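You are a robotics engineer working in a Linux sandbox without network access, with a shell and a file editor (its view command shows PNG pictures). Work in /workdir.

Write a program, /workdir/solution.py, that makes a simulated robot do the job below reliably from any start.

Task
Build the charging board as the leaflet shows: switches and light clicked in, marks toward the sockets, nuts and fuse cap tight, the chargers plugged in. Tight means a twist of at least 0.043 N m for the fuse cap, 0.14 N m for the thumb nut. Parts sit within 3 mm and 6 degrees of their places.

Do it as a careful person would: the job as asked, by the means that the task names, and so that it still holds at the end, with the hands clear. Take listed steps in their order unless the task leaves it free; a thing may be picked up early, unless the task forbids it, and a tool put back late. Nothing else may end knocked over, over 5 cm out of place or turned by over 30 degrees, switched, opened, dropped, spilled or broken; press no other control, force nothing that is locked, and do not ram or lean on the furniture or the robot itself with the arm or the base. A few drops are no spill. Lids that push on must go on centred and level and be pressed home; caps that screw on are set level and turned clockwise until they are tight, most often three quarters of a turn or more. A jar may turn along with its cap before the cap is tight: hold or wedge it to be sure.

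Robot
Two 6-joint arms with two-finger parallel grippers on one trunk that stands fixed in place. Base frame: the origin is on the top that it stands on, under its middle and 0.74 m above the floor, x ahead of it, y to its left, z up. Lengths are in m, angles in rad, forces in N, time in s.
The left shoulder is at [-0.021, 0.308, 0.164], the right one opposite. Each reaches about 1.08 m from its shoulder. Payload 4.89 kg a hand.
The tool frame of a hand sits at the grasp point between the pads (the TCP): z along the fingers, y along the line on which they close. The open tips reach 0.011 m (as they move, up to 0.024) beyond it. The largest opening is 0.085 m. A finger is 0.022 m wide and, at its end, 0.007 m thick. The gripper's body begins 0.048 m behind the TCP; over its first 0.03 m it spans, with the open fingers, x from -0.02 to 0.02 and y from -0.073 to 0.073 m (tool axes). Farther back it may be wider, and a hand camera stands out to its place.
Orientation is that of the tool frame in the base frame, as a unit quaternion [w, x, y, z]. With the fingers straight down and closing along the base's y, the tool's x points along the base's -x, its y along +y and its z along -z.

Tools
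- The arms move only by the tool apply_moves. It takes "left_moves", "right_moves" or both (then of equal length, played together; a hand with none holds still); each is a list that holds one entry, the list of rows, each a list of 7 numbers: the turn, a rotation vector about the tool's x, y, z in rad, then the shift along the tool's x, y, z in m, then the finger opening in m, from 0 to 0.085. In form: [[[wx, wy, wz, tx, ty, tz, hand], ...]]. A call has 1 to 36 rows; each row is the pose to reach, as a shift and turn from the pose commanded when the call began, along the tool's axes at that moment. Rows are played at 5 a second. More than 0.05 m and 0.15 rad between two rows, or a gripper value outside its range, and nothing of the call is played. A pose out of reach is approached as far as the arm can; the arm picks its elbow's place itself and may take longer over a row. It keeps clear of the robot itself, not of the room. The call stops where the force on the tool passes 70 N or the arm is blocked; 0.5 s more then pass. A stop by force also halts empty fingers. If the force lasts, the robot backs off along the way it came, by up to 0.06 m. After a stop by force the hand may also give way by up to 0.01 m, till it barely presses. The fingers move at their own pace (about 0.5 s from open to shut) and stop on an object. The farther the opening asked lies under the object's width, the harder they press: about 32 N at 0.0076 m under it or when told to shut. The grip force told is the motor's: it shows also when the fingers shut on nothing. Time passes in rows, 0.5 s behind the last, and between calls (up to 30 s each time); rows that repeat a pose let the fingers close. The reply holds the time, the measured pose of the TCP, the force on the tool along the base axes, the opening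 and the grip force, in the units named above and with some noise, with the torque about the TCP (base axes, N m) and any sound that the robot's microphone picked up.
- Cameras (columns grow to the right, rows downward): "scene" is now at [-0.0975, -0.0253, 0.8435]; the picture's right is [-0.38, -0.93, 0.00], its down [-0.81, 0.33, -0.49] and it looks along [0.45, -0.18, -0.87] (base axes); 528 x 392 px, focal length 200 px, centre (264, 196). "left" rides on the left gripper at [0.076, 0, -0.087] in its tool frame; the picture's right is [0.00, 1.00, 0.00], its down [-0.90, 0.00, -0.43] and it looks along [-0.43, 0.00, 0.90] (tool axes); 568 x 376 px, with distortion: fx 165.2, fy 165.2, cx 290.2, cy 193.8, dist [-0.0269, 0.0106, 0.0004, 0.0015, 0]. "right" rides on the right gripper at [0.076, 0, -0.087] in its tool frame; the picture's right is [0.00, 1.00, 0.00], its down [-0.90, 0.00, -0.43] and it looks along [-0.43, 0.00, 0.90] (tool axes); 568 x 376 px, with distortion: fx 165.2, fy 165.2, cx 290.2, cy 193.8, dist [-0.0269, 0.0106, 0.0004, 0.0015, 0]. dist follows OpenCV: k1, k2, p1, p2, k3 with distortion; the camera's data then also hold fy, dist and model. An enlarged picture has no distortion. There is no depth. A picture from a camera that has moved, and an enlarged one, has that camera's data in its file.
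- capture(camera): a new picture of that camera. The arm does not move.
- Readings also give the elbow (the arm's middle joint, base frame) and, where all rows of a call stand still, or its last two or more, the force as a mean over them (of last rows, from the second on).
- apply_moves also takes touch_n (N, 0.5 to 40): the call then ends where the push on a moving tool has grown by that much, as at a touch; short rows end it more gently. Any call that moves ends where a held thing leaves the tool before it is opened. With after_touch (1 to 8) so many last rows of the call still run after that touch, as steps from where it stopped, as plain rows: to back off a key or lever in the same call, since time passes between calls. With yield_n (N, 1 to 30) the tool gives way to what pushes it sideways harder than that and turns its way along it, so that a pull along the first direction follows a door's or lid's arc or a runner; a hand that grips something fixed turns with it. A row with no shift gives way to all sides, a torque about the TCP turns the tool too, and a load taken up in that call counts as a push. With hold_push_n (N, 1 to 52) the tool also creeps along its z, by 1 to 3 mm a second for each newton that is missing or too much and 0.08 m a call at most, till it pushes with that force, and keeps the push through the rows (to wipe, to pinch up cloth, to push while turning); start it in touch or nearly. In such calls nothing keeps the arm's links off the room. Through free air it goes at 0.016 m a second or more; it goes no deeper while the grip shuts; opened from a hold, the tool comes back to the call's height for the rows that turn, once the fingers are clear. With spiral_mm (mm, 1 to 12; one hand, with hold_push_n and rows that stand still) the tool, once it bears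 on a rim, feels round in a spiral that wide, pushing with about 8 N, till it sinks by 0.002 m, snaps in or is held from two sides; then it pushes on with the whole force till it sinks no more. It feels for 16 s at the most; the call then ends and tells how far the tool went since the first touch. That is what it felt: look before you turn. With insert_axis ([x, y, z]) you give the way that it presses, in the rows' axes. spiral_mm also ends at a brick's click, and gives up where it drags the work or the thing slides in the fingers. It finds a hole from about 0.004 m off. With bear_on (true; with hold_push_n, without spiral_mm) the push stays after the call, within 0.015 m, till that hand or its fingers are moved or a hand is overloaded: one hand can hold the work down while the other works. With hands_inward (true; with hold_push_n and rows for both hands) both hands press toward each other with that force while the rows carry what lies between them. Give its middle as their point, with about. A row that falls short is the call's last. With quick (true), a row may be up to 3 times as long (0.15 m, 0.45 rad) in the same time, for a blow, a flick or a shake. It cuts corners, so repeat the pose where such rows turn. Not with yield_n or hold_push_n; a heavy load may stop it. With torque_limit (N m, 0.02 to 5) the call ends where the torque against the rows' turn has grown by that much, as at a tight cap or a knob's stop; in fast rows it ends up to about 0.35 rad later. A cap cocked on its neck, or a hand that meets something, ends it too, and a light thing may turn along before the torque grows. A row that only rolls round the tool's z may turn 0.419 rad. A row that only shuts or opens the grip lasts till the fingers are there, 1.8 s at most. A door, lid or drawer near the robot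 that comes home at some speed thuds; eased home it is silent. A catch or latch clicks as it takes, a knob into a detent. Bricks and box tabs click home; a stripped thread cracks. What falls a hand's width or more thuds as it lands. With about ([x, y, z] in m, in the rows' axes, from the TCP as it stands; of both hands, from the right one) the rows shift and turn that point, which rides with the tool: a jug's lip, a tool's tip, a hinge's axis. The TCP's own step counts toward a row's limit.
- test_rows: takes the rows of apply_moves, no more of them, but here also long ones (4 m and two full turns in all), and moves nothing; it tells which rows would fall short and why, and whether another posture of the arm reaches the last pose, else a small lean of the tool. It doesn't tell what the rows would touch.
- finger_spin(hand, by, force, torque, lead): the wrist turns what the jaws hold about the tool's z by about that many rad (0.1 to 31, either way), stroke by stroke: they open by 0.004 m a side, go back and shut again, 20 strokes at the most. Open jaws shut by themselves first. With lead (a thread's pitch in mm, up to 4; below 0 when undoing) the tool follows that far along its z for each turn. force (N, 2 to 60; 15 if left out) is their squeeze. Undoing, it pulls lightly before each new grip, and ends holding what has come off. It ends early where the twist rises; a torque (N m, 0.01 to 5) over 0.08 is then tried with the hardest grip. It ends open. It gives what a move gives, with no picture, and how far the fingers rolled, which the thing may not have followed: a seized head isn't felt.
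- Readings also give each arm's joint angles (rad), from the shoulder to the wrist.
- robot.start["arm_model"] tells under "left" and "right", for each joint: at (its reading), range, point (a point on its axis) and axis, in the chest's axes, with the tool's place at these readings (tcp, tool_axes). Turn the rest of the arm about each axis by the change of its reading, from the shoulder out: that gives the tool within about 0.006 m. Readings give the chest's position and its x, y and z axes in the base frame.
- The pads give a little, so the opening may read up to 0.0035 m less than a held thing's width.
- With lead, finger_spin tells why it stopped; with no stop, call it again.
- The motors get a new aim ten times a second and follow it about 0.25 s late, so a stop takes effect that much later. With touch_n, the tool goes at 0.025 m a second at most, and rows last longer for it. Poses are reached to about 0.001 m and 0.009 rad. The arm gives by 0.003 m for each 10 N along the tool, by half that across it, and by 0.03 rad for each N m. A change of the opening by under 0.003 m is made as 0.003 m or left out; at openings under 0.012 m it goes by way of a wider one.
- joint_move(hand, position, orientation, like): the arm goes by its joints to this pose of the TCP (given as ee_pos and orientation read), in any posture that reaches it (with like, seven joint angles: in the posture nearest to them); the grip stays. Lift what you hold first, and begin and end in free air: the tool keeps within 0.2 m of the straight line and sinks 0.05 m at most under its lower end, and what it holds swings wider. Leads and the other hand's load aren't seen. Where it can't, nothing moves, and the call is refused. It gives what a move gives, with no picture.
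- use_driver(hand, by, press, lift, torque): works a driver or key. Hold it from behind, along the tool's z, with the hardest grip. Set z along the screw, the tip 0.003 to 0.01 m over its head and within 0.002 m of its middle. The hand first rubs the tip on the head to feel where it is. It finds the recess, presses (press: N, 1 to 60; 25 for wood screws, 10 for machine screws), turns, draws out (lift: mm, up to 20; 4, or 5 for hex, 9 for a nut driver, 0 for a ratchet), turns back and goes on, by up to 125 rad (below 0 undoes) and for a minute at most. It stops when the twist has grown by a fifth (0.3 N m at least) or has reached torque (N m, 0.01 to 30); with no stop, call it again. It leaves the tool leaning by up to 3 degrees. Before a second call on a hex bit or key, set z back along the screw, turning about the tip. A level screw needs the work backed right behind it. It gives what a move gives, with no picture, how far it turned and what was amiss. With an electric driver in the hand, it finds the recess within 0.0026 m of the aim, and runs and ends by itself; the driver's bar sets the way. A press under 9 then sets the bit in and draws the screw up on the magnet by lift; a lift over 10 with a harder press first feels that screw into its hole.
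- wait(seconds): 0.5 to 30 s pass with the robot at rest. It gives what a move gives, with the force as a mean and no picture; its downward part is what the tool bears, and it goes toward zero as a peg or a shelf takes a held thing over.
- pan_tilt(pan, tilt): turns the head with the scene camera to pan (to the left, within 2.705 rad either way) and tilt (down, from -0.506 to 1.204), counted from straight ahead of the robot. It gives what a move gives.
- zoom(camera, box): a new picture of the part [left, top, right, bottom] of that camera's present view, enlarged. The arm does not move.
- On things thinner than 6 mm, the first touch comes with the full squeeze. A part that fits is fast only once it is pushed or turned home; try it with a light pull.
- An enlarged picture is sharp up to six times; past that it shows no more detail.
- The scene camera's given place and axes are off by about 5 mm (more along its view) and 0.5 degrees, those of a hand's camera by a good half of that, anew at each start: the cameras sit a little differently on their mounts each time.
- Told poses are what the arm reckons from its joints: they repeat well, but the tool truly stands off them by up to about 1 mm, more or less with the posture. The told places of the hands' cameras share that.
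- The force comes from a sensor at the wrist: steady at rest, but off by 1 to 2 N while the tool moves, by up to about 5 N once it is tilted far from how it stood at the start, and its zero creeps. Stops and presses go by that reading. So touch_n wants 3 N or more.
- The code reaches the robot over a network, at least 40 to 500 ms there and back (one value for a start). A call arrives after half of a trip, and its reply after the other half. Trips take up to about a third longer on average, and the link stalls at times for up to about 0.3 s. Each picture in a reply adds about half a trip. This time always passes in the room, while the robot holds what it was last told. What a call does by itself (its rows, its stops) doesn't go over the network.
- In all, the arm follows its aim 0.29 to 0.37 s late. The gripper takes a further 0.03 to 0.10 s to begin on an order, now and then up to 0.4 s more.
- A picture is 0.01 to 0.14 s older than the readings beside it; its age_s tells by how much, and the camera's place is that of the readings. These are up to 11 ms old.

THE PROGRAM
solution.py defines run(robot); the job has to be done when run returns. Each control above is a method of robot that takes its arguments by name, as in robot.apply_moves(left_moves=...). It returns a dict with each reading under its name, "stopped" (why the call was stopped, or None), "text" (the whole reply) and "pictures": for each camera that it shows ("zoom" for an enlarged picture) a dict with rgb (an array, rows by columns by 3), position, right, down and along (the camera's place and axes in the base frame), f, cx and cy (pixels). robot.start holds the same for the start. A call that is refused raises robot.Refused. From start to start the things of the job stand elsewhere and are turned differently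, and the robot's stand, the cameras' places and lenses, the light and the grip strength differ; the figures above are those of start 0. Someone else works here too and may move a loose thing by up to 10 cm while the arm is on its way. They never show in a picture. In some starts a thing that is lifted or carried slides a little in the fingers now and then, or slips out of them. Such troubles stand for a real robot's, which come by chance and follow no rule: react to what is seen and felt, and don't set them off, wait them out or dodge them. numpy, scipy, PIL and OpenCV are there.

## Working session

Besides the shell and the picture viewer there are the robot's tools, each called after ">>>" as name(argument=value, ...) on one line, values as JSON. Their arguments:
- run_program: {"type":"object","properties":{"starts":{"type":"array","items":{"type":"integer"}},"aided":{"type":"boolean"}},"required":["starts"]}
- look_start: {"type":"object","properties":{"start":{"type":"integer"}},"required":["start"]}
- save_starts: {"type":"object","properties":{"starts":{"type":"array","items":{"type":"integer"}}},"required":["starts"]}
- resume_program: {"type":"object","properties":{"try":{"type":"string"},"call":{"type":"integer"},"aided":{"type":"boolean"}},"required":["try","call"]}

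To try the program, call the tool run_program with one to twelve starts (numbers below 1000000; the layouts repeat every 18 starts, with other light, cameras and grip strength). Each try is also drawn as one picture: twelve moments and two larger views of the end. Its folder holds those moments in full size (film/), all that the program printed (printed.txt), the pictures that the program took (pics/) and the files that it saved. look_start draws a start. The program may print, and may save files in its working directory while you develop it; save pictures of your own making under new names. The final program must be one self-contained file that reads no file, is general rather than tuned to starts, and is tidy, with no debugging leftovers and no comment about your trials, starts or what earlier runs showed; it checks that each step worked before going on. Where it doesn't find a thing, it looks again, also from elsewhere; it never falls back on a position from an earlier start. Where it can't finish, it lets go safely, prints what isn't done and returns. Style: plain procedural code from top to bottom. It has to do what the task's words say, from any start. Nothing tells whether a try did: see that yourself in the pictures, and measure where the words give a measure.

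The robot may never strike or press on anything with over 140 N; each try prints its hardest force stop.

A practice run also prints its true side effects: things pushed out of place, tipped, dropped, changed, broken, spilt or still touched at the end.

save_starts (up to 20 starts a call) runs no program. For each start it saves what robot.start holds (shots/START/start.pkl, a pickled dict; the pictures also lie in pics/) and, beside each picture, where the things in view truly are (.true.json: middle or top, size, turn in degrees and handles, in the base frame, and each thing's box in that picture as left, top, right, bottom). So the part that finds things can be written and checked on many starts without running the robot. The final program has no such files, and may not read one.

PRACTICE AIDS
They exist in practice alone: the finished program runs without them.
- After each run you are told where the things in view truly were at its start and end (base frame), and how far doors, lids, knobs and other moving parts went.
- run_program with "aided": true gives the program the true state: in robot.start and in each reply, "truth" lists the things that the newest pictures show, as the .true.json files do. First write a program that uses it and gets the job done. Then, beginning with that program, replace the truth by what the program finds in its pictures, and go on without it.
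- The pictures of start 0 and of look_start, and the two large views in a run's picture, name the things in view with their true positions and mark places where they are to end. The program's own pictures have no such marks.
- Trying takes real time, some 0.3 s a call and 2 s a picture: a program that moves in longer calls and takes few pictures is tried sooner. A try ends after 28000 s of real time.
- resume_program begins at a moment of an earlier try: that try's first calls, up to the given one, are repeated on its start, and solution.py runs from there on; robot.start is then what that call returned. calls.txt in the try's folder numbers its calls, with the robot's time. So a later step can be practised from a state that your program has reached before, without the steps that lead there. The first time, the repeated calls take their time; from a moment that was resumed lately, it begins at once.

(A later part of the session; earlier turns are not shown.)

```bash
cd /workdir && cat src/10_poses.py src/20_models.py src/40_arm.py
```

```text
"""Build the charging board of the leaflet: sockets, switches, light, cover, nuts, fuse, cap and chargers.

Things are found by matching small solid models to the pictures. A part that lies wrongly, or where
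no upright grip reaches it, is first set down upright on a free spot (a charger in the wooden rack).
It is then taken from above, lined up with its place in the hand's own picture, and pushed or
screwed home. Poses are 4 x 4 matrices in the base frame.
"""
import re
from itertools import product

import cv2
import numpy as np
from scipy.sparse.csgraph import dijkstra
from scipy.spatial import ConvexHull
from scipy.spatial.transform import Rotation

PI = np.pi
EX, EY, EZ = np.eye(3)
MM = 0.001


# ---------------------------------------------------------------- poses

def turn(vector):
    """Rotation matrix of a rotation vector."""
    return cv2.Rodrigues(np.asarray(vector, float))[0]


def turn_vector(matrix):
    return Rotation.from_matrix(matrix[:3, :3]).as_rotvec()


def pose(place=(0, 0, 0), rotation=None):
    T = np.eye(4)
    T[:3, 3] = place
    if rotation is not None:
        T[:3, :3] = rotation
    return T


def shift(x, y, z):
    return pose((x, y, z))


def spin(axis, angle):
    return pose(rotation=turn(axis * angle))


def inverse(T):
    return pose(-T[:3, :3].T @ T[:3, 3], T[:3, :3].T)


def carry(T, points):
    return np.asarray(points) @ T[:3, :3].T + T[:3, 3]


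def nudged(T, change):
    """T shifted by change[:3] and turned about its own origin by change[3:], in the outer axes."""
    return pose(T[:3, 3] + change[:3], turn(change[3:]) @ T[:3, :3])


def apart(A, B):
    """Distance and angle between two poses."""
    cosine = (np.trace(A[:3, :3].T @ B[:3, :3]) - 1) / 2
    return np.linalg.norm(A[:3, 3] - B[:3, 3]), np.arccos(np.clip(cosine, -1, 1))


# ---------------------------------------------------------------- shapes of the things (mm)

# Colours, and how dark and how light each may look beside the table (natural logarithm).
GREY, WHITE, BLACK, GLOSS, SHADE, WINDOW, BRASS, DULL, RED, ORANGE, BROWN, WALL, WOOD, GROOVE, STEEL = range(15)
PALETTE = np.array([(85, 90, 93), (184, 185, 182), (29, 29, 30), (40, 40, 41), (93, 92, 83), (57, 59, 62), (127, 97, 47), (51, 39, 17),
                    (147, 42, 37), (161, 89, 32), (90, 59, 42), (52, 32, 21), (137, 108, 71), (74, 57, 38), (127, 127, 121)], np.float32)
DARKEST = np.array([-0.08, 0.5, -2.5, -2.5, -0.5, -0.7, -1.2, -1.5, -0.6, -0.4, -0.6, -1.5, -0.6, -1.0, -0.2], np.float32)
LIGHTEST = np.array([0.06, 0.95, -0.5, 0.15, 0.35, 0.0, 0.45, -0.3, -0.1, 0.15, -0.1, -0.3, 0.35, -0.1, 0.9], np.float32)
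FILM = 0.02
FEET, BASE_TOP, COVER_TOP, RACK_TOP, STAND_TOP = 0.002, 0.036, 0.008, 0.03, 0.013
COLUMNS = (-60, 0, 60, 120)
STUDS = ((-159, 4), (159, -4))
HOLDER = (-115, 33)


def block(x, y, width, depth, z0, z1, corner=0.0, edge=0.0):
    """Corner points of a box, with its upright edges (corner) or all its edges (edge) rounded."""
    radius = max(corner, edge)
    arc = np.linspace(0, PI / 2, 5 if radius > 1.5 else 3 if radius else 1)
    points = []
    for lean in arc if edge else [0.0]:
        r = radius - edge * (1 - np.cos(lean))
        inset = edge * (1 - np.sin(lean))
        for sx, sy, z in ((sx, sy, z) for sx in (-1, 1) for sy in (-1, 1) for z in (z0 + inset, z1 - inset)):
            points += [(x + sx * (width / 2 - radius + r * np.cos(a)), y + sy * (depth / 2 - radius + r * np.sin(a)), z)
                       for a in arc]
    return np.array(points) * MM


def drum(x, y, *rings):
    """Points of an upright body of revolution; each ring is (diameter, height)."""
    angles = np.arange(24) * PI / 12
    return np.array([(x + d / 2 * np.cos(a), y + d / 2 * np.sin(a), z) for d, z in rings for a in angles]) * MM


def patch(x, y, width, depth, z):
    return block(x, y, width, depth, z, z + FILM)


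def spot(x, y, diameter, z):
    return drum(x, y, (diameter, z), (diameter, z + FILM))


def slanted(points):
    """Tips what lies above a switch's frame to the slope of its rocker."""
    return points - np.outer((points[:, 2] > 31 * MM) * points[:, 1] * 0.097, EZ)


def shape(solids, spacing=1.5):
    """A model made of convex solids (points, colour): their faces, and samples along their edges."""
    model = {"planes": [], "colours": [], "points": [], "bounds": [], "boxes": []}
    samples = []
    for points, colour in solids:
        hull = ConvexHull(points)
        normals = hull.equations[:, :3]
        middle, half = (points.max(0) + points.min(0)) / 2, np.ptp(points, axis=0) / 2
        model["planes"].append(hull.equations[np.unique(hull.equations.round(5), axis=0, return_index=True)[1]])
        model["colours"].append(colour)
        model["points"].append(points[hull.vertices])
        model["bounds"].append((middle, np.linalg.norm(points - middle, axis=1).max()))
        if half.min() > 0.8 * MM and colour != WINDOW:
            circular = np.linalg.norm((points - middle)[:, :2], axis=1).max() < 1.01 * half[:2].min()
            model["boxes"].append((pose(middle), half, half[0] if circular else 0.0))
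        for i, neighbours in enumerate(hull.neighbors):
            for k, j in enumerate(neighbours):
                bend = normals[i] @ normals[j]
                if j < i or bend > 0.9999:
                    continue
                a, b = points[np.delete(hull.simplices[i], k)]
                length = np.linalg.norm(b - a)
                count = int(length / (spacing * MM) + 0.7)
                samples += [(*(a + (b - a) * (n + 0.5) / count), *((b - a) / length), *normals[i], *normals[j], bend < 0.75)
                            for n in range(count)]
    model["edges"] = np.array(samples)
    model["hull"] = np.vstack(model["points"])[ConvexHull(np.vstack(model["points"])).vertices]
    model["middle"] = (model["hull"].max(0) + model["hull"].min(0)) / 2
    model["radius"] = np.linalg.norm(model["hull"] - model["middle"], axis=1).max()
    return model


def openings(socket, extra, z0, z1):
    """The pockets of the base, or the windows of the cover."""
    holes = [block(x, 33, socket, socket, z0, z1) for x in COLUMNS]
    holes += [block(x, -37, 22 + extra, 38 + extra, z0, z1) for x in COLUMNS]
    return holes + [block(-112, -37, 34 + extra, 38 + extra, z0, z1), drum(-157, -45, (13.9 + extra, z0), (13.9 + extra, z1))]


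def switch_shape(width, rocker, mark):
    return shape([(block(0, 0, width, 38, 0, 18, edge=0.8), BLACK), (block(0, 0, width, 38, 18, 30, edge=0.8), WHITE),
                  (slanted(block(0, 0, width - 4.3, 29.8, 29, 32.6)), rocker),
                  (slanted(block(0, 9.7, 10.1, 5.6, 32.6, 32.7)), mark)], 1.0)


def charger_shape(colour, sheen):
    """A charger; the sheen on its rounded edges makes it look that much smaller."""
    pins = [block(0, 11.1, 3.8, 7.8, -22.2, 0), block(11.1, -11.1, 6, 3.8, -17.4, 0), block(-11.1, -11.1, 6, 3.8, -17.4, 0)]
    port = [(patch(0, -7.5, 13.6, 6.6, 34), STEEL), (patch(0, -7.5, 11.6, 4.6, 34 + FILM), BLACK)]
    return shape([(block(0, 0, 42 - sheen, 44 - sheen, sheen / 2, 34 - sheen / 2, edge=4), colour)] + port + [(pin, BRASS) for pin in pins], 1.0)


def leaflet_shape():
    lean = spin(EX, np.arctan2(262, 147))
    model = shape([(carry(lean, block(0, 150, 424, 300, -1, 0)), WHITE)], 5.0)
    model["boxes"] = [(lean @ shift(0, 0.15, -0.01), np.array([0.217, 0.157, 0.015]), 0.0),
                      (shift(0, 0.17, 0.13), np.array([0.217, 0.035, 0.13]), 0.0)]
    return model


MODELS = {
    "base": shape([(block(0, 0, 350, 136, 2, 36, corner=6), WHITE), (drum(*HOLDER, (15.9, 36), (15.9, 49)), BLACK)]
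                  + [(drum(x, y, (5.9, 36), (5.9, 53), (4, 54)), BRASS) for x, y in STUDS]
                  + [(hole, SHADE) for hole in openings(50.8, 0.8, 36, 36 + FILM)], 2.0),
    "cover": shape([(block(0, 0, 350, 136, 0, 8, corner=6), BROWN), (block(23.5, -4.5, 221, 12, 8, 21), BROWN),
                    (patch(23.5, -4.5, 220.7, 11.3, 21), WHITE)] + [(spot(x, y, 7.6, 8), BLACK) for x, y in STUDS]
                   + [(hole, WINDOW) for hole in openings(45.2, 1.2, 0, 8 + FILM) + [drum(*HOLDER, (17.4, 0), (17.4, 8 + FILM))]], 2.0),
    "leaflet": leaflet_shape(),
    "rack": shape([(block(0, y, 260, 10, 0, 30, edge=0.8), WOOD) for y in (-23, 23)]
                  + [(block(0, y, 259, 2 * FILM, 4.5, 29.4), GROOVE) for y in (-18, 18)] + [(block(0, 0, 260, 36, 0, 4.5), GROOVE)], 2.0),
    "stand": shape([(block(0, 0, 40, 40, 0, 13, corner=1.2), WOOD)], 1.0),
    "socket": shape([(block(0, 0, 50, 50, 0, 18, corner=3), BLACK), (block(0, 0, 44.1, 44.1, 18, 30, corner=2.5), WHITE),
                     (patch(0, 11.1, 4.7, 8.7, 30), BLACK), (patch(11.1, -11.1, 7, 4.7, 30), BLACK),
                     (patch(-11.1, -11.1, 7, 4.7, 30), BLACK)], 1.0),
    "main switch": switch_shape(34, RED, WHITE),
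    "small switch": switch_shape(22, WHITE, RED),
    "pilot light": shape([(drum(0, 0, (11.7, 0), (13.6, 1), (13.6, 23.8)), BLACK),
                          (drum(0, 0, (13.8, 23.8), (13.8, 31.8), (7.7, 34.9)), ORANGE)], 1.0),
    "thumb nut": shape([(drum(0, 0, (16, 0), (16, 6.5)), DULL), (drum(0, 0, (22, 6.5), (22, 17)), DULL),
                        (spot(0, 0, 21.9, 17), BRASS), (spot(0, 0, 7.7, 17 + FILM), DULL)], 1.0),
    "fuse": shape([(drum(0, 0, (5.5, 0), (5.5, 25)), STEEL)], 0.7),
    "fuse cap": shape([(drum(0, 0, (24, 0), (24, 16.8), (20, 19)), BLACK)], 1.0),
    "white charger": charger_shape(WHITE, 0),
    "black charger": charger_shape(BLACK, 0.8),
}
COUNTS = {"base": 1, "cover": 1, "leaflet": 1, "rack": 1, "stand": 1, "socket": 4, "main switch": 1, "small switch": 4,
          "pilot light": 1, "thumb nut": 2, "fuse": 1, "fuse cap": 1, "white charger": 2, "black charger": 2}
LARGE = ("leaflet", "cover", "base", "rack")
ROUND = ("pilot light", "thumb nut", "fuse", "fuse cap")
CHARGERS = ("white charger", "black charger")
FURNITURE = LARGE + ("stand",)
LYING = CHARGERS + ("small switch", "pilot light")

state = {}


# ---------------------------------------------------------------- the arms and what they must keep clear of
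# A posture is (heading, reach, height, pitch, bend, roll): the first joint, the TCP's place in the arm's plane,
# the wrist's pitch in that plane, and the last two joints. The left arm is the mirror image of the right one.

HANDS = ("left", "right")
MIRROR = {"left": np.array([1.0, -1, 1]), "right": np.ones(3)}
FOOT = np.array([0.06, -0.42, 0.0])
SHOULDER = FOOT + 0.164 * EZ
UPPER, FORE, OFFSET, WRIST, TOOL = 0.425, 0.392, 0.134, 0.1, 0.2421
WIDEST = 0.085
PACE = np.array([2.4, 4.5, 4.5, 1.4, 1.4, 1.4])
MAST = [(shift(0, 0, 0.02), np.array([0.051, 0.051, 0.02]), 0.051),
        (shift(0, 0, 0.06), np.array([0.045, 0.035, 0.03]), 0.02),
        (shift(-0.028, 0, 0.097), np.array([0.096, 0.026, 0.011]), 0.0),
        (shift(-0.087, 0, 0.45) @ spin(EY, -0.204), np.array([0.02, 0.02, 0.36]), 0.02),
        (shift(-0.14, 0, 0.85), np.array([0.1, 0.1, 0.08]), 0.1)]
MAST += [(pose(FOOT * MIRROR[hand] + 0.02 * EZ), np.array([0.077, 0.077, 0.02]), 0.077) for hand in HANDS]


def other(hand):
    return HANDS[hand == "left"]


def tip_reach(opening):
    """How far the finger tips stand beyond the TCP."""
    return np.sqrt(0.0575 ** 2 - (opening / 2 - 0.0055) ** 2) - 0.033


def postures(hand, tools):
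    """The postures that give these tool poses."""
    tools = np.reshape(tools, (-1, 4, 4))
    place, x, z = (tools[:, :3, k] * MIRROR[hand] for k in (3, 0, 2))
    wrist = place - TOOL * z - FOOT
    spread = np.maximum(np.hypot(wrist[:, 0], wrist[:, 1]), OFFSET)
    heading = (np.arctan2(wrist[:, 1], wrist[:, 0]) - np.arcsin(OFFSET / spread) + PI) % (2 * PI) - PI
    out = np.stack([np.cos(heading), np.sin(heading), 0 * heading], axis=1)
    pitch = np.arctan2(-np.sum(z * out, axis=1), -z[:, 2])
    bend = np.arccos(np.clip(np.sum(z * np.cross(EZ, out), axis=1), -1, 1))
    zero = np.outer(np.sin(pitch), EZ) - np.cos(pitch)[:, None] * out
    roll = np.arctan2(np.sum(x * np.cross(z, zero), axis=1), np.sum(x * zero, axis=1))
    return np.stack([heading, np.sum((place - FOOT) * out, axis=1), place[:, 2], pitch, bend, roll], axis=1)


def arm(hand, postures_):
    """For each posture: the tool's pose, the links as capsules (start, end, radius), and whether the joints allow it."""
    heading, reach, height, pitch, bend, roll = np.reshape(postures_, (-1, 6)).T[:, :, None]
    out = np.cos(heading) * EX + np.sin(heading) * EY
    side = np.cross(EZ, out)
    ahead = np.cos(pitch) * out - np.sin(pitch) * EZ
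    z = np.cos(bend) * side - np.sin(bend) * (np.sin(pitch) * out + np.cos(pitch) * EZ)
    x = -np.cos(roll) * ahead - np.sin(roll) * np.cross(z, ahead)
    place = FOOT + reach * out + (OFFSET + TOOL * np.cos(bend)) * side + height * EZ
    wrist = place - TOOL * z
    knee = wrist - WRIST * ahead - OFFSET * side
    far, high = np.sum((knee - SHOULDER) * out, axis=1, keepdims=True), (knee - SHOULDER)[:, 2:]
    fold = np.arccos(np.clip((far ** 2 + high ** 2 - UPPER ** 2 - FORE ** 2) / (2 * UPPER * FORE), -1, 1))
    lift = np.arctan2(far, high) - np.arctan2(FORE * np.sin(fold), UPPER + FORE * np.cos(fold))
    elbow = SHOULDER + UPPER * (np.sin(lift) * out + np.cos(lift) * EZ)
    joints = np.hstack([heading, lift, fold, lift + fold - pitch, bend, roll, far + WRIST * np.cos(pitch)])
    allowed = np.all((joints > (-2.92, -1.6, 0.25, -1.1, 0.35, -3.02, 0.07)) & (joints < (2.92, 1.9, 2.8, 4.7, 2.8, 3.02, 2)), axis=1)
    links = [(FOOT + 0 * out, SHOULDER + 0.02 * EZ + 0 * out, 0.064),
             (SHOULDER + 0.04 * side, SHOULDER + 0.158 * side, 0.062),
             (SHOULDER + 0.138 * side, elbow + 0.138 * side, 0.052),
             (elbow + 0.02 * side, elbow + 0.15 * side, 0.062),
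             (elbow + 0.007 * side, knee + 0.007 * side, 0.042),
             (knee - 0.013 * side, knee + 0.127 * side, 0.042),
             (wrist - 0.11 * ahead, wrist + 0.01 * ahead, 0.042),
             (wrist - 0.02 * z, wrist + 0.1 * z, 0.042)]
    mirror = MIRROR[hand]
    x, z = x * mirror, z * mirror
    tools = np.tile(np.eye(4), (len(x), 1, 1))
    tools[:, :3] = np.stack([x, np.cross(z, x), z, place * mirror], axis=2)
    return tools, [(a * mirror, b * mirror, radius) for a, b, radius in links], allowed


def effort(a, b):
    """About how many seconds an arm needs between postures."""
    return np.linalg.norm((a - b) * PACE, axis=-1)


def hand_balls(opening):
    """The gripper as balls (x, y, z, radius) in the tool frame."""
    tip, y = tip_reach(opening), opening / 2
    lever = np.array([0.057 + 0.1 * opening, -0.062 - 0.29 * opening])
    knuckle = np.array([y + 0.025, tip - 0.048])
    finger = [(x, y + 0.0035, tip - z, 0.0035) for x in (-0.0075, -0.0025, 0.0025, 0.0075) for z in (0.0035, 0.009, 0.016, 0.024, 0.032)]
    finger += [(x, y + d, tip, 0.0) for x in (-0.011, 0.011) for d in (0, 0.007)]
    finger += [(x, y + 0.009, tip - z, 0.004) for x in (-0.004, 0.004) for z in (0.01, 0.018, 0.027)]
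    finger += [(x, y + 0.01, tip - 0.044, 0.009) for x in (-0.009, 0.009)]
    finger += [(x, 0.5 * y + 0.011, 0.5 * tip - 0.061, 0.009) for x in (-0.012, 0.012)]
    finger += [(x, *(knuckle + (lever - knuckle) * k), 0.0085) for x in (-0.007, 0.007) for k in (0, 0.33, 0.67, 1)]
    finger += [(0, 0.012, -0.067, 0.02), (0, 0.024, -0.085, 0.021)]
    body = [(0, 0, -0.122, 0.041), (0.026, 0, -0.108, 0.013), (0.082, 0, -0.098, 0.021), (0.055, 0, -0.112, 0.012),
            (-0.041, 0, -0.095, 0.022), (-0.041, 0, -0.112, 0.022)]
    return np.vstack([finger, np.array(finger) * (1, -1, 1, 1), body])


def load_balls(kind, grip):
    """A held thing as balls in the tool frame; grip is its pose in that frame."""
    balls = []
    for frame, half, _ in MODELS[kind]["boxes"]:
        radius = min(half.min(), 0.004)
        step = 0.02 if kind in LARGE else 0.014
        axes = [np.linspace(radius - h, h - radius, int(2 * (h - radius) / step) + 2) for h in half]
        points = np.unique(np.stack(np.meshgrid(*axes), axis=-1).reshape(-1, 3), axis=0)
        balls += [(*point, radius) for point in carry(grip @ frame, points)]
    return np.array(balls)


def boxes_of(things):
    """Boxes (frame, half size, corner radius) round these things."""
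    return [(thing["T"] @ frame, half, corner) for thing in things for frame, half, corner in MODELS[thing["kind"]]["boxes"]]


def all_but(*skipped):
    return [thing for thing in state["things"] if not any(thing is o for o in skipped)]


def box_gaps(balls, boxes, within=0.04):
    """For each set of balls (set, ball, 4), its least gap to the boxes, up to within."""
    gaps = np.full(len(balls), within)
    if not len(boxes) or not len(balls):
        return gaps
    frames, halves = np.array([box[0] for box in boxes]), np.array([box[1] for box in boxes])
    extents = np.einsum("nij,nj->ni", np.abs(frames[:, :3, :3]), halves) + within
    lows, highs = frames[:, :3, 3] - extents, frames[:, :3, 3] + extents
    low, high = balls[..., :3] - balls[..., 3:], balls[..., :3] + balls[..., 3:]
    near = np.all((low.min(1)[:, None] < highs) & (high.max(1)[:, None] > lows), axis=2)
    for k in np.flatnonzero(near.any(0)):
        sets = np.flatnonzero(near[:, k])
        i, j = np.nonzero(low[sets, :, 2] < highs[k, 2])
        chosen, corner = balls[sets[i], j], boxes[k][2]
        q = np.abs((chosen[:, :3] - frames[k, :3, 3]) @ frames[k, :3, :3]) - halves[k] + (corner, corner, 0)
        flat = np.hypot(np.maximum(q[:, 0], 0), np.maximum(q[:, 1], 0)) + np.minimum(q[:, :2].max(1), 0) - corner
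        gap = np.hypot(np.maximum(flat, 0), np.maximum(q[:, 2], 0)) + np.minimum(np.maximum(flat, q[:, 2]), 0)
        np.minimum.at(gaps, sets[i], gap - chosen[:, 3])
    return gaps


def capsule_gaps(balls, capsules):
    """For each set of balls, its least gap to the capsules (one for all sets, or one for each)."""
    gaps = np.full(max([len(balls)] + [len(a) for a, _, _ in capsules]), np.inf)
    for a, b, radius in capsules:
        axis, offset = (b - a)[:, None], balls[..., :3] - a[:, None]
        along = np.clip(np.sum(offset * axis, axis=2) / np.sum(axis * axis, axis=2), 0, 1)
        gaps = np.minimum(gaps, (np.linalg.norm(offset - along[..., None] * axis, axis=2) - balls[..., 3]).min(1) - radius)
    return gaps


def placed(tools, balls):
    """Balls of the tool frame, for each tool pose."""
    points = np.einsum("nij,kj->nki", tools[:, :3, :3], balls[:, :3]) + tools[:, None, :3, 3]
    return np.concatenate([points, np.broadcast_to(balls[None, :, 3:], (*points.shape[:2], 1))], axis=2)


def link_balls(links):
    balls = []
    for a, b, radius in links:
        for k in np.linspace(0, 1, int(np.linalg.norm(b[0] - a[0]) / (0.7 * radius)) + 2):
            balls.append(np.hstack([a + (b - a) * k, np.full((len(a), 1), radius)]))
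    return np.stack(balls, axis=1)


def whole_arm(hand, postures_):
    """An arm with its empty hand, as capsules."""
    tools, links, _ = arm(hand, postures_)
    ends = [((0, 0, -0.1), (0, 0, -0.03), 0.045), ((0, -0.05, -0.06), (0, 0.05, -0.06), 0.045),
            ((0, -0.04, -0.005), (0, 0.04, -0.005), 0.03), ((-0.04, 0, -0.1), (0.08, 0, -0.1), 0.028)]
    return links + [(tools[:, :3] @ (*a, 1), tools[:, :3] @ (*b, 1), radius) for a, b, radius in ends]


def guarded(links):
    """An arm's capsules as wide as the robot reckons them when a hand comes near; it takes the foot for a ball."""
    middle, more = links[0][0] + 0.054 * EZ, (0.018, 0.012, 0.036) + (0.021,) * 9
    return [(middle, middle + MM * EZ, 0.1)] + [(a, b, radius + extra) for (a, b, radius), extra in zip(links, more)]


def slack(hand, postures_, balls, boxes, beside, margin, wary=0.006):
    """By how much each posture keeps more than the needed room; below zero it is not to be taken.

    The balls of the hand and its load keep margin from the table and the boxes, and wary from the arms.
    The links keep a fixed room from all that, from the wall and the mast, and from the capsules beside.
    Postures that the robot has turned down are shunned.
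    """
    postures_ = np.reshape(postures_, (-1, 6))
    result = np.full(len(postures_), -1.0)
    allowed = np.flatnonzero(arm(hand, postures_)[2])
    for first in range(0, len(allowed), 300):
        chosen = allowed[first:first + 300]
        tools, links, _ = arm(hand, postures_[chosen])
        fingers, upper, lower = placed(tools, balls), link_balls(links[1:4]), link_balls(links[4:])
        limbs = np.concatenate([upper, lower], axis=1)
        gaps = [box_gaps(fingers, boxes) - margin, (fingers[..., 2] - fingers[..., 3]).min(1) - margin,
                box_gaps(fingers, state["room"]) - 0.02, box_gaps(fingers, MAST) - 0.004,
                (capsule_gaps(fingers, guarded(links[:3]) + guarded(beside)) - wary) / 4, capsule_gaps(fingers, links[4:6]) - 0.02,
                box_gaps(limbs, boxes) - max(margin, 0.012), (limbs[..., 2] - limbs[..., 3]).min(1) - 0.012,
                box_gaps(limbs, state["room"]) - 0.02, box_gaps(limbs, MAST) - 0.018, capsule_gaps(limbs, beside) - 0.025,
                capsule_gaps(lower, links[:2]) - 0.034, capsule_gaps(link_balls(links[6:]), links[2:3]) - 0.036]
        gaps += [0.1 * (effort(postures_[chosen], barred) - 0.12) for barred in state["barred"][hand]]
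        result[chosen] = np.min(gaps, axis=0)
    return result
```

```bash
cd /workdir && cat src/45_motion.py src/50_vision.py
```

```text
# ---------------------------------------------------------------- moving

CRUISE = 0.072
ROOM = 0.012


def note_reply(reply):
    """Keep the newest readings, and move what the hands hold along with them."""
    state["reply"] = {**state["reply"], "stopped": None, **reply}
    for hand in HANDS:
        if hand + "_ee_pos" in reply:
            w, x, y, z = reply[hand + "_orientation"]
            note_tool(hand, pose(reply[hand + "_ee_pos"], Rotation.from_quat([x, y, z, w]).as_matrix()))
    return state["reply"]


def note_tool(hand, T):
    state["tool"][hand] = T
    if hand in state["held"]:
        state["held"][hand]["T"] = T @ state["held"][hand]["grip"]


def call(control, **arguments):
    return note_reply(getattr(state["robot"], control)(**arguments))


def tool(hand):
    return state["tool"][hand]


def posture(hand):
    return postures(hand, tool(hand))[0]


def gap(hand):
    """The measured opening of the fingers."""
    return float(np.clip(state["reply"][hand + "_opening"], 0, WIDEST))


def raised(T, height):
    return shift(0, 0, height) @ T


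def line(A, B, step=0.02, swing=0.1):
    """Poses on the straight way from A to B."""
    change = np.concatenate([B[:3, 3] - A[:3, 3], turn_vector(B @ inverse(A))])
    count = int(max(np.linalg.norm(change[:3]) / step, np.linalg.norm(change[3:]) / swing)) + 1
    return [nudged(A, change * (k + 1) / count) for k in range(count)]


def rows_to(hand, tools, swing):
    """Rows for as many of these poses as one call can take, with at most swing between them; turns run on past a half turn."""
    rows = [np.zeros(7)]
    for step in inverse(tool(hand)) @ np.array(tools[:36]):
        short = turn_vector(step)
        long = short * (1 - 2 * PI / max(np.linalg.norm(short), 1e-9))
        nearer = min((short, long), key=lambda vector: np.linalg.norm(vector - rows[-1][:3]))
        if len(rows) > 1 and np.linalg.norm(nearer - rows[-1][:3]) > swing:
            break
        rows.append(np.array([*nearer, *step[:3, 3], state["opening"][hand]]))
    return np.array(rows[1:])


def play(hand, tools, opening=None, **options):
    """Lead the tool through these poses; gives why it was stopped, or None."""
    if opening is not None:
        state["opening"][hand] = float(np.clip(opening, 0, WIDEST))
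    stopped = None
    while len(tools) and not stopped:
        tools = line(tool(hand), tools[0], 0.047, 0.14) + tools[1:]
        rows = rows_to(hand, tools, 0.148)
        stopped = call("apply_moves", **{hand + "_moves": [rows.tolist()]}, **options)["stopped"]
        if not options and apart(tool(hand), tools[len(rows) - 1])[0] > 0.015:
            stopped = stopped or "it fell short"
        tools = tools[len(rows):]
    return stopped


def accepted(hand, way, end=()):
    """Ask the robot whether it can lead the tool along a way and its end, and bar a posture that it turns down."""
    tools = way[::-len(way) // 26][::-1] + list(end)[::-max(len(end), 1) // 10][::-1]
    found = re.search(r"\(row (\d+)", call("test_rows", **{hand + "_moves": [rows_to(hand, tools, 0.8).tolist()]})["text"])
    if found:
        state["barred"][hand].append(postures(hand, tools[int(found[1]) - 1])[0])
    return not found


def set_fingers(hand, opening):
    """Open or shut the fingers where they stand."""
    play(hand, [tool(hand)], opening)


def stump(hand):
    """The part of an arm that cannot get out of the way, as capsules."""
    return arm(hand, np.zeros(6))[1][:1]


def transit_slack(hand, postures_, balls, boxes, beside):
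    """Like slack, for postures on the way: these keep more room, and the hand stays above loose things."""
    tools = arm(hand, postures_)[0]
    lowest = (tools[:, 2, :3] @ balls[:, :3].T + tools[:, 2, 3:] - balls[:, 3]).min(1)
    return np.minimum(slack(hand, postures_, balls, boxes, beside, ROOM), (lowest - state["cruise"]) / 4)


def between(a, b, step=0.05):
    """Postures on the straight way from a to b."""
    count = int(np.abs((b - a) * PACE).max() / step) + 1
    return a + (b - a) * np.arange(1, count + 1)[:, None] / count


def find_way(start, goal, room, spreads):
    """The corners of a short way between two postures on which room(postures) is not negative, or None.

    Near its ends the way may be as cramped as they are. Detours are sought as far out as spreads says.
    """
    def free(a, b):
        way = between(a, b)
        needed = np.min([min(room_, 0) * np.clip(1.5 - np.abs((way - end) * PACE).max(1) / 0.4, 0, 1.05)
                         for end, room_ in zip((start, goal), ends)], axis=0)
        return all(np.all(room(way[::-stride]) >= needed[::-stride]) for stride in (6, 1))

    ends = room(np.array([start, goal]))
    if ends[1] < -0.009:
        return None
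    if free(start, goal):
        return [start, goal]
    random = np.random.default_rng(0)
    for spread in spreads:
        nodes = start + (goal - start) * np.clip(random.uniform(-0.3, 1.3, (400, 1)), 0, 1)
        nodes += random.normal(size=(400, 6)) * spread * (0.3, 0.15, 0, 0.3, 0.3, 0.5) * random.uniform(size=(400, 1))
        nodes[:, 2] += random.uniform(0, 0.15 + 0.15 * spread, 400)
        nodes = np.vstack([start, goal, nodes[room(nodes) > 0.005][:100]])
        costs = effort(nodes[:, None], nodes) + 0.2
        checked = set()
        for _ in range(250):
            lengths, before = dijkstra(costs, indices=0, return_predecessors=True)
            if np.isinf(lengths[1]):
                break
            way = [1]
            while way[0]:
                way.insert(0, before[way[0]])
            for leg in zip(way, way[1:]):
                if leg not in checked and not free(*nodes[list(leg)]):
                    costs[leg] = costs[leg[::-1]] = np.inf
                    break
                checked.add(leg)
            else:
                return list(nodes[way])
    return None


def way_rows(hand, corners):
    """Tool poses along a way, as far apart as rows may be, with a rest at each corner."""
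    rows = []
    for a, b in zip(corners, corners[1:]):
        tools = arm(hand, np.vstack([a, between(a, b, 0.02)]))[0]
        steps = [max(np.array(apart(A, B)) / (0.044, 0.13)) for A, B in zip(tools, tools[1:])]
        covered = np.concatenate([[0], np.cumsum(steps)])
        shares = np.interp(np.linspace(0, covered[-1], int(covered[-1]) + 2)[1:], covered, np.linspace(0, 1, len(covered)))
        leg = list(arm(hand, a + (b - a) * shares[:, None])[0])
        rows += leg + leg[-1:]
    return rows


def rise(hand, low, room):
    """The lowest pose straight above low from which the hand can travel."""
    tops = [raised(low, height) for height in np.arange(0, 0.25, 0.01)]
    gaps = room(postures(hand, tops))
    return tops[np.argmax(np.minimum(gaps, 0.0005))]


def perches(hand):
    """Postures in which an idle arm can wait, the nearest first."""
    now = posture(hand)
    grid = np.array([(heading, reach, height, 0, PI / 2, np.clip(now[5], -2.8, 2.8)) for heading in np.arange(-2.8, 1.21, 0.2)
                     for reach in (0.25, 0.4, 0.55, 0.7) for height in (0.35, 0.5)])
    grid = grid[slack(hand, grid, hand_balls(WIDEST), boxes_of(state["things"]), whole_arm(other(hand), posture(other(hand))), 0.03) > 0]
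    return grid[np.argsort(effort(grid, now))]


def make_room(hand, tools):
    """Move this arm, if need be, out of the way of the other one, which is to pass through these poses."""
    swept = link_balls(whole_arm(other(hand), postures(other(hand), tools))).reshape(1, -1, 4)
    if capsule_gaps(swept, whole_arm(hand, posture(hand))[1:])[0] > 0.035:
        return True
    choices = perches(hand)
    gaps = capsule_gaps(swept, whole_arm(hand, choices)[1:])
    order = np.argsort(effort(choices, posture(hand)) + 80 * np.maximum(0.1 - gaps, 0))
    return perch(hand, choices[order[gaps[order] > 0.025]])


def back_off(hand):
    """Draw an arm away from the other one's side."""
    choices = perches(hand)
    away = arm(hand, choices)[0][:, 1, 3] * -MIRROR[hand][1]
    perch(hand, choices[np.argsort(effort(choices, posture(hand)) + 30 * np.maximum(0.35 - away, 0))])


def route(hand, goal, beside, spreads=(0.3, 1.0, 2.0)):
    """Tool poses from here straight up and across, to the lowest pose over goal that is fit for travel; or None."""
    load = state["held"].get(hand)
    balls = np.vstack([hand_balls(gap(hand)), load_balls(load["kind"], load["grip"])]) if load else hand_balls(max(gap(hand), state["opening"][hand]))
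    boxes = boxes_of(all_but(load))

    def room(postures_):
        return transit_slack(hand, postures_, balls, boxes, beside)

    here = tool(hand)
    first, last = rise(hand, here, room), rise(hand, goal, room)
    corners = find_way(*postures(hand, [first, last]), room, spreads)
    if corners is None:
        return None
    up = line(here, first) + [first] if apart(here, first)[0] > 0.002 else []
    return up + way_rows(hand, corners)


def follow(hand, tools, opening=None):
    stopped = play(hand, tools, opening)
    distance, angle = apart(tool(hand), tools[-1])
    if stopped or distance > 0.01 or angle > 0.06:
        raise RuntimeError(f"the {hand} arm did not arrive: {stopped or 'it fell short'}")


def perch(hand, goals):
    """Move an idle arm to one of the first of these postures, round the other arm as it stands; tells whether there was a way."""
    beside = whole_arm(other(hand), posture(other(hand)))
    for spreads, count in (((), 2), ((0.5,), 2), ((), 15), ((1.0, 2.0), 2)):
        for goal in arm(hand, goals[:count])[0]:
            tools = route(hand, goal, beside, spreads)
            if tools and accepted(hand, tools):
                follow(hand, tools)
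                return True
    return False


def get_over(hand, goal, least=0.0):
    """Bring the tool over goal, at least so high; the other arm makes room for that, and for the way down.

    Tells whether there was a way; if not, the goal is barred.
    """
    for _ in range(4):
        tools = route(hand, raised(goal, least), stump(other(hand)))
        down = line(tools[-1], goal, 0.015) if tools else []
        if not tools or any(effort(postures(hand, down), barred).min() < 0.05 for barred in state["barred"][hand]):
            break
        if not make_room(other(hand), tools + down):
            back_off(hand)
        elif accepted(hand, tools, down):
            state["busy"] = hand
            follow(hand, tools)
            return True
    state["barred"][hand].append(postures(hand, goal)[0])
    return False


def travel(hand, goal):
    if not get_over(hand, goal):
        raise RuntimeError(f"the {hand} arm finds no way")


def descent(hand, goal):
    """Poses that go level till over goal, and then down to it."""
    over = raised(goal, max(tool(hand)[2, 3] - goal[2, 3], 0))
    return line(tool(hand), over) + line(over, goal) + [goal]


def lower(hand, goal, touch=5.0):
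    """Go gently down to goal or to a touch; gives how far above it the tool ended."""
    play(hand, descent(hand, goal), touch_n=touch)
    return tool(hand)[2, 3] - goal[2, 3]


def lift(hand, height):
    follow(hand, line(tool(hand), raised(tool(hand), height)))


# ---------------------------------------------------------------- pictures

POLE = [(np.array([a]), np.array([b]), radius) for a, b, radius in (
    ((0, 0, 0.01), (0, 0, 0.04), 0.056), ((-0.105, 0, 0.097), (0.045, 0, 0.097), 0.033), ((-0.015, 0, 0.1), (-0.14, 0, 0.7), 0.025))]


def told_view(raw):
    """The camera's pose as the robot tells it."""
    axes = np.stack([raw["right"], raw["down"], raw["along"]], axis=1)
    return pose(raw["position"], Rotation.from_matrix(axes).as_matrix())


def view(picture):
    """The camera's true pose, as far as it is known."""
    return picture["told"] @ state["mount"][picture["camera"]]


def project(picture, points):
    """Pixel places of points."""
    v = carry(inverse(view(picture)), points)
    return v[..., :2] / np.maximum(v[..., 2:], 1e-3) * picture["f"] + picture["centre"]


def unproject(picture, pixels, height=0.0):
    """The points at that height that these pixels show."""
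    T = view(picture)
    flat = (np.asarray(pixels) - picture["centre"]) / picture["f"]
    rays = flat @ T[:3, :2].T + T[:3, 2]
    return T[:3, 3] + rays * (height - T[2, 3]) / np.minimum(rays[..., 2:], -0.02)


def robot_depth(picture):
    """For each pixel, how far off it shows the robot itself; far where it does not."""
    balls = [link_balls(POLE)[0]] + [np.column_stack([drum(60, y, (120, 18)), np.full(24, 0.024)]) for y in (-420, 420)]
    for hand in HANDS:
        balls += [link_balls(arm(hand, posture(hand))[1])[0] + (0, 0, 0, 0.012),
                  placed(tool(hand)[None], hand_balls(gap(hand)))[0] + (0, 0, 0, 0.0007 if hand == picture["camera"] else 0.012)]
    balls = np.vstack(balls)
    v = carry(inverse(view(picture)), balls[:, :3])
    reach = np.linalg.norm(v, axis=1)
    depth = np.full(picture["rgb"].shape[:2], 9, np.float32)
    for k in np.argsort(-reach):
        if v[k, 2] > balls[k, 3] + 0.002:
            axis = v[k] / reach[k]
            across = np.cross(axis, EY) / np.linalg.norm(np.cross(axis, EY))
            ring = drum(0, 0, (2000 * balls[k, 3] * reach[k] / np.sqrt(reach[k] ** 2 - balls[k, 3] ** 2), 0))
            rim = carry(view(picture), v[k] + ring[:, :2] @ [across, np.cross(axis, across)])
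            cv2.fillConvexPoly(depth, np.clip(project(picture, rim), -9999, 9999).round().astype(np.int32), float(reach[k]))
    return depth


def prepare(camera, raw):
    """A camera's picture with what the matching needs."""
    picture = {"camera": camera, "told": told_view(raw), "rgb": raw["rgb"], "f": raw["f"],
               "centre": np.array([raw["cx"], raw["cy"]]) - 0.5,
               "root": cv2.GaussianBlur(np.sqrt(raw["rgb"].astype(np.float32)), (0, 0), 0.9)}
    picture["robot"] = robot_depth(picture)
    return picture


def take(hand, points):
    """A picture from a hand's camera, enlarged to show these points."""
    raw = state["robot"].start["pictures"][hand]
    size = np.array(raw["rgb"].shape[1::-1])
    v = carry(inverse(tool(hand) @ state["eye"][hand]), points)
    flat = np.clip(v[:, :2] / np.maximum(v[:, 2:], 0.01), -2, 2)
    pixels = flat * (1 + raw["dist"][0] * np.minimum(np.sum(flat ** 2, axis=1, keepdims=True), 1)) * raw["f"] + (raw["cx"], raw["cy"])
    pixels = np.clip(pixels, 0, size)
    half = size / 2 * np.clip(np.max((np.ptp(pixels, axis=0) + 8) / size), 1 / 6, 0.9)
    middle = np.clip((pixels.min(0) + pixels.max(0)) / 2, half, size - half)
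    box = np.concatenate([middle - half, middle + half]).round().astype(int).tolist()
    raw = call("zoom", camera=hand, box=box)["pictures"]["zoom"]
    note_tool(hand, told_view(raw) @ inverse(state["eye"][hand]))
    return prepare(hand, raw)


def middle_of(thing):
    return carry(thing["T"], MODELS[thing["kind"]]["middle"])


def outline(thing, margin=0.0):
    """Points round a thing."""
    points = carry(thing["T"], MODELS[thing["kind"]]["hull"])
    return (points[:, None] + margin * np.array([EX, -EX, EY, -EY])).reshape(-1, 3) if margin else points


def meet(thing, eye, ways):
    """For rays from eye along these ways: how far off each first meets the thing, and the colour there."""
    model, local, rays = MODELS[thing["kind"]], carry(inverse(thing["T"]), eye), ways @ thing["T"][:3, :3]
    distances, colours = np.full(len(ways), np.inf), np.full(len(ways), GREY)
    for planes, colour, (middle, radius) in zip(model["planes"], model["colours"], model["bounds"]):
        near = np.flatnonzero((middle - local) @ (middle - local) - (rays @ (middle - local)) ** 2 < radius ** 2)
        if not len(near):
            continue
        heights = planes[:, :3] @ local + planes[:, 3]
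        closing = -(planes[:, :3] / np.where(np.abs(heights) < 1e-9, 1e-9, heights)[:, None]) @ rays[near].T
        enter, leave = closing[heights > 0].min(0, initial=1e9), closing[heights <= 0].max(0, initial=1e-9)
        hit = (enter > leave) & (enter * np.minimum(distances[near], 1e6) > 1)
        near = near[hit]
        distances[near], colours[near] = 1 / enter[hit], colour
        if colour == BLACK and hit.any():
            faces = planes[heights > 0][closing[heights > 0][:, hit].argmin(0), :3]
            colours[near[faces @ thing["T"][2, :3] > 0.95]] = GLOSS
        if colour == WINDOW:
            through = local[2] + rays[near, 2] / leave[hit] < FILM * MM
            distances[near], colours[near] = np.where(through, 1e3, 1 / leave[hit]), np.where(through, WINDOW, WALL)
    return distances, colours


def cast(things, eye, targets):
    """For rays from eye through targets: where each first meets a thing, as a share of the way, and the colour there."""
    nearest, colours = np.full(len(targets), np.inf), np.full(len(targets), GREY)
    reach = np.linalg.norm(targets - eye, axis=1)
    ways = (targets - eye) / reach[:, None]
    for thing in things:
        towards = middle_of(thing) - eye
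        aimed = np.flatnonzero(towards @ towards - np.maximum(ways @ towards, 0) ** 2 < MODELS[thing["kind"]]["radius"] ** 2)
        if len(aimed):
            distances, seen = meet(thing, eye, ways[aimed])
            first = distances < nearest[aimed]
            nearest[aimed[first]], colours[aimed[first]] = distances[first], seen[first]
    return nearest / reach, colours


# ---------------------------------------------------------------- fitting things to the edges in pictures

def parts_on(thing):
    return [part for part in state["things"] if part.get("on") is thing]


def visible_edges(picture, thing, others, most=600):
    """The edge samples in view of a thing and of what is fitted to it.

    Gives points and tangents in the thing's frame, and the colour step that is due across each.
    """
    pieces = []
    for part in [thing] + parts_on(thing):
        points, tangents, step = own_edges(picture, part, others, most if part is thing or part["kind"] in LARGE else most // 6)
        frame = inverse(thing["T"]) @ part["T"]
        pieces.append((carry(frame, points), tangents @ frame[:3, :3].T, step))
    return [np.vstack(piece) for piece in zip(*pieces)]


def own_edges(picture, thing, others, most):
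    eye, T = view(picture)[:3, 3], thing["T"]
    edges = MODELS[thing["kind"]]["edges"]
    front = [np.sum((edges[:, :3] - carry(inverse(T), eye)) * edges[:, k:k + 3], axis=1) < 0 for k in (6, 9)]
    edges = edges[(front[0] != front[1]) | (front[0] & (edges[:, 12] > 0))]
    pixels = project(picture, carry(T, edges[:, :3])).round().astype(int)
    inside = np.all((pixels > 4) & (pixels < np.array(picture["rgb"].shape[1::-1]) - 5), axis=1)
    edges, pixels = edges[inside], pixels[inside]
    edges = edges[picture["robot"][pixels[:, 1], pixels[:, 0]] > np.linalg.norm(carry(T, edges[:, :3]) - eye, axis=1)]
    edges = edges[np.linspace(0, len(edges) - 1, min(most, len(edges))).astype(int)]
    points = carry(T, edges[:, :3])
    across = np.cross(points - eye, edges[:, 3:6] @ T[:3, :3].T)
    reach, lengths = np.linalg.norm(points - eye, axis=1), np.linalg.norm(across, axis=1)
    across *= (np.maximum(0.4 * MM, 0.8 * reach / picture["f"]) / np.maximum(lengths, 1e-9))[:, None]
    others = [o for o in others if o is not thing]
    depth, colours = (a.reshape(3, -1) for a in cast([thing] + others, eye, np.vstack([points, points + across, points - across])))
    beside = cast(others, eye, np.vstack([points + 3 * across, points - 3 * across]))[0].reshape(2, -1).min(0)
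    keep = ((1 - depth[0]) * reach < 0.6 * MM) & ((1 - beside) * reach < 4 * MM) & (lengths > 0.25 * reach)
    step = np.sqrt(PALETTE[colours[1]]) - np.sqrt(PALETTE[colours[2]])
    return edges[keep, :3], edges[keep, 3:6], step[keep]


def find_edges(picture, T, edges, reach):
    """For each edge sample: its normal in the picture, the offset along it to the best edge within reach pixels, and its strength."""
    points, tangents, step = edges
    pixels = project(picture, carry(T, points))
    along = project(picture, carry(T, points + 1e-4 * tangents)) - pixels
    normals = along[:, ::-1] * (-1, 1) / np.maximum(np.linalg.norm(along, axis=1, keepdims=True), 1e-9)
    offsets = np.arange(-reach - 1, reach + 1.01, 0.5)
    spots = (pixels + offsets[:, None, None] * normals).astype(np.float32)
    profile = cv2.remap(picture["root"], spots[..., 0], spots[..., 1], cv2.INTER_LINEAR, borderMode=cv2.BORDER_REPLICATE)
    change, size = profile[2:] - profile[:-2], np.linalg.norm(step, axis=1)
    signed, plain = np.sum(change * step, axis=2) / np.maximum(size, 1e-6), np.linalg.norm(change, axis=2)
    strength = np.where(size > 1.5, np.maximum(signed, 0.3 * plain), 0.6 * plain)
    peak = (strength[1:-1] >= strength[:-2]) & (strength[1:-1] > strength[2:])
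    merit = np.sqrt(strength[1:-1]) * peak * np.exp(-(offsets[2:-2, None] / reach) ** 2)
    best, n = merit.argmax(0) + 1, np.arange(len(pixels))
    a, b, c = strength[best - 1, n], strength[best, n], strength[best + 1, n]
    fine = np.clip(0.25 * (a - c) / np.minimum(a - 2 * b + c, -1e-9), -0.25, 0.25)
    return normals, offsets[best + 1] + fine, b * (merit.max(0) > 0)


def edge_terms(picture, thing, edges, reach):
    """The offsets to the picture's edges, their weights, and how they answer to a shift and turn of the thing."""
    normals, offsets, strength = find_edges(picture, thing["T"], edges, reach)
    T, points = view(picture), carry(thing["T"], edges[0])
    v = carry(inverse(T), points)
    slope = np.column_stack([normals, -np.sum(normals * v[:, :2], axis=1) / v[:, 2]]) * picture["f"] / v[:, 2:] @ T[:3, :3].T
    weights = np.minimum(strength / 0.35, 1) * (strength > 0.06) / (1 + (offsets / (0.25 * reach)) ** 2) ** 2 / 4
    of_thing = np.hstack([slope, np.cross(points - thing["T"][:3, 3], slope)])
    of_camera = -np.hstack([slope @ T[:3, :3], np.cross(points - T[:3, 3], slope) @ T[:3, :3]])
    return offsets, weights, of_thing, of_camera


def flat(slide=0.01, swing=0.2):
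    """The freedom of a thing that rests on a level top: each row is a likely shift and turn."""
    return np.diag([slide, slide, 0, 0, 0, swing])[[0, 1, 5]]


def fit(pictures, loose, error, others, mount=0.0):
    """Move things, given as (thing, freedom), till their edges lie on those of the pictures.

    They may be off by error to begin with. With mount, the pictures' camera is set right too.
    """
    bounds = np.cumsum([6 + 3 * len(pictures)] + [len(freedom) for _, freedom in loose])
    total = np.zeros(bounds[-1])
    play_of_mount, wobble = mount * np.array([1, 1, 1, 2, 2, 2]), 0.1 * mount
    for turn_ in range(9):
        normal, pull = np.eye(len(total)), -total
        if turn_ % 3 == 0:
            edges = [[visible_edges(picture, thing, others) for thing, _ in loose] for picture in pictures]
        for i, picture in enumerate(pictures):
            for k, (thing, freedom) in enumerate(loose):
                if len(edges[i][k][0]) < 6:
                    continue
                scale = picture["f"] / np.linalg.norm(thing["T"][:3, 3] - view(picture)[:3, 3])
                reach = np.ceil(np.clip(1.5 * error * scale * 0.65 ** turn_, 2, 40))
                offsets, weights, of_thing, of_camera = edge_terms(picture, thing, edges[i][k], reach)
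                terms = np.hstack([of_camera * play_of_mount, of_camera[:, :3] * wobble, of_thing @ freedom.T])
                which = np.r_[:6, 6 + 3 * i:9 + 3 * i, bounds[k]:bounds[k + 1]]
                normal[np.ix_(which, which)] += terms.T @ (terms * weights[:, None])
                pull[which] += terms.T @ (weights * offsets)
        change = np.linalg.solve(normal, pull)
        total += change
        poses = [nudged(thing["T"], change[bounds[k]:bounds[k + 1]] @ freedom) for k, (thing, freedom) in enumerate(loose)]
        for (thing, _), T in zip(loose, poses):
            place(thing, T)
        if mount:
            camera = pictures[0]["camera"]
            state["mount"][camera] = state["mount"][camera] @ nudged(np.eye(4), change[:6] * play_of_mount)
            for i, picture in enumerate(pictures):
                picture["told"] = picture["told"] @ pose(change[6 + 3 * i:9 + 3 * i] * wobble)


def scan(picture, thing, freedom, step, others):
    """Of all poses within the freedom of a thing, about step apart, the one whose edges the picture shows best."""
    points, tangents, due = visible_edges(picture, thing, others, 400)
    clear = np.linalg.norm(due, axis=1) > 2.5
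    if clear.sum() < 12:
        return thing["T"]
    across = np.cross(points - carry(inverse(thing["T"]), view(picture)[:3, 3]), tangents)
    across *= 0.7 * step / np.linalg.norm(across, axis=1, keepdims=True)
    sides = np.stack([points + across, points - across])[:, clear] @ thing["T"][:3, :3].T
    counts = (np.linalg.norm(freedom * np.repeat([1, MODELS[thing["kind"]]["radius"]], 3), axis=1) / step).astype(int)
    changes = np.stack(np.meshgrid(*(np.arange(-n, n + 1) / max(n, 1) for n in counts)), axis=-1).reshape(-1, len(counts)) @ freedom
    scores = []
    for batch in np.array_split(changes, len(changes) // 1000 + 1):
        turns, places = Rotation.from_rotvec(batch[:, 3:]).as_matrix(), thing["T"][:3, 3] + batch[:, None, :3]
        a, b = (pixels_at(picture["root"], project(picture, side @ turns.transpose(0, 2, 1) + places)) for side in sides)
        scores += list(np.clip(np.sum((a - b) * due[clear], axis=2) / np.sum(due[clear] ** 2, axis=1), -0.1, 0.3).mean(1))
    return nudged(thing["T"], changes[np.argmax(scores)])


def in_view(picture, thing):
    """The share of a thing that the picture shows."""
    points = outline(thing)
    depth = pixels_at(picture["robot"], project(picture, points)[None])[0]
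    return np.mean(depth > np.linalg.norm(points - view(picture)[:3, 3], axis=1))


def support(picture, thing, others):
    """The share of a thing's clear edges that the picture bears out; zero if too few are in view."""
    edges = visible_edges(picture, thing, others)
    clear = np.linalg.norm(edges[2], axis=1) > 2.5
    if clear.sum() < 12:
        return 0.0
    scale = picture["f"] / np.linalg.norm(thing["T"][:3, 3] - view(picture)[:3, 3])
    allowed = max(1.0, max(0.6 * MM, 0.007 * MODELS[thing["kind"]]["radius"]) * scale)
    _, offsets, strength = find_edges(picture, thing["T"], [part[clear] for part in edges], np.ceil(2 * allowed))
    return np.mean((np.abs(offsets) < allowed) & (strength > 0.2))


def place(thing, T):
    """Give a thing a new pose; what is fitted to it goes along."""
    for part in parts_on(thing):
        place(part, T @ inverse(thing["T"]) @ part["T"])
    thing["T"] = T
    for hand, held in state["held"].items():
        if held is thing:
            thing["grip"] = inverse(tool(hand)) @ T
```

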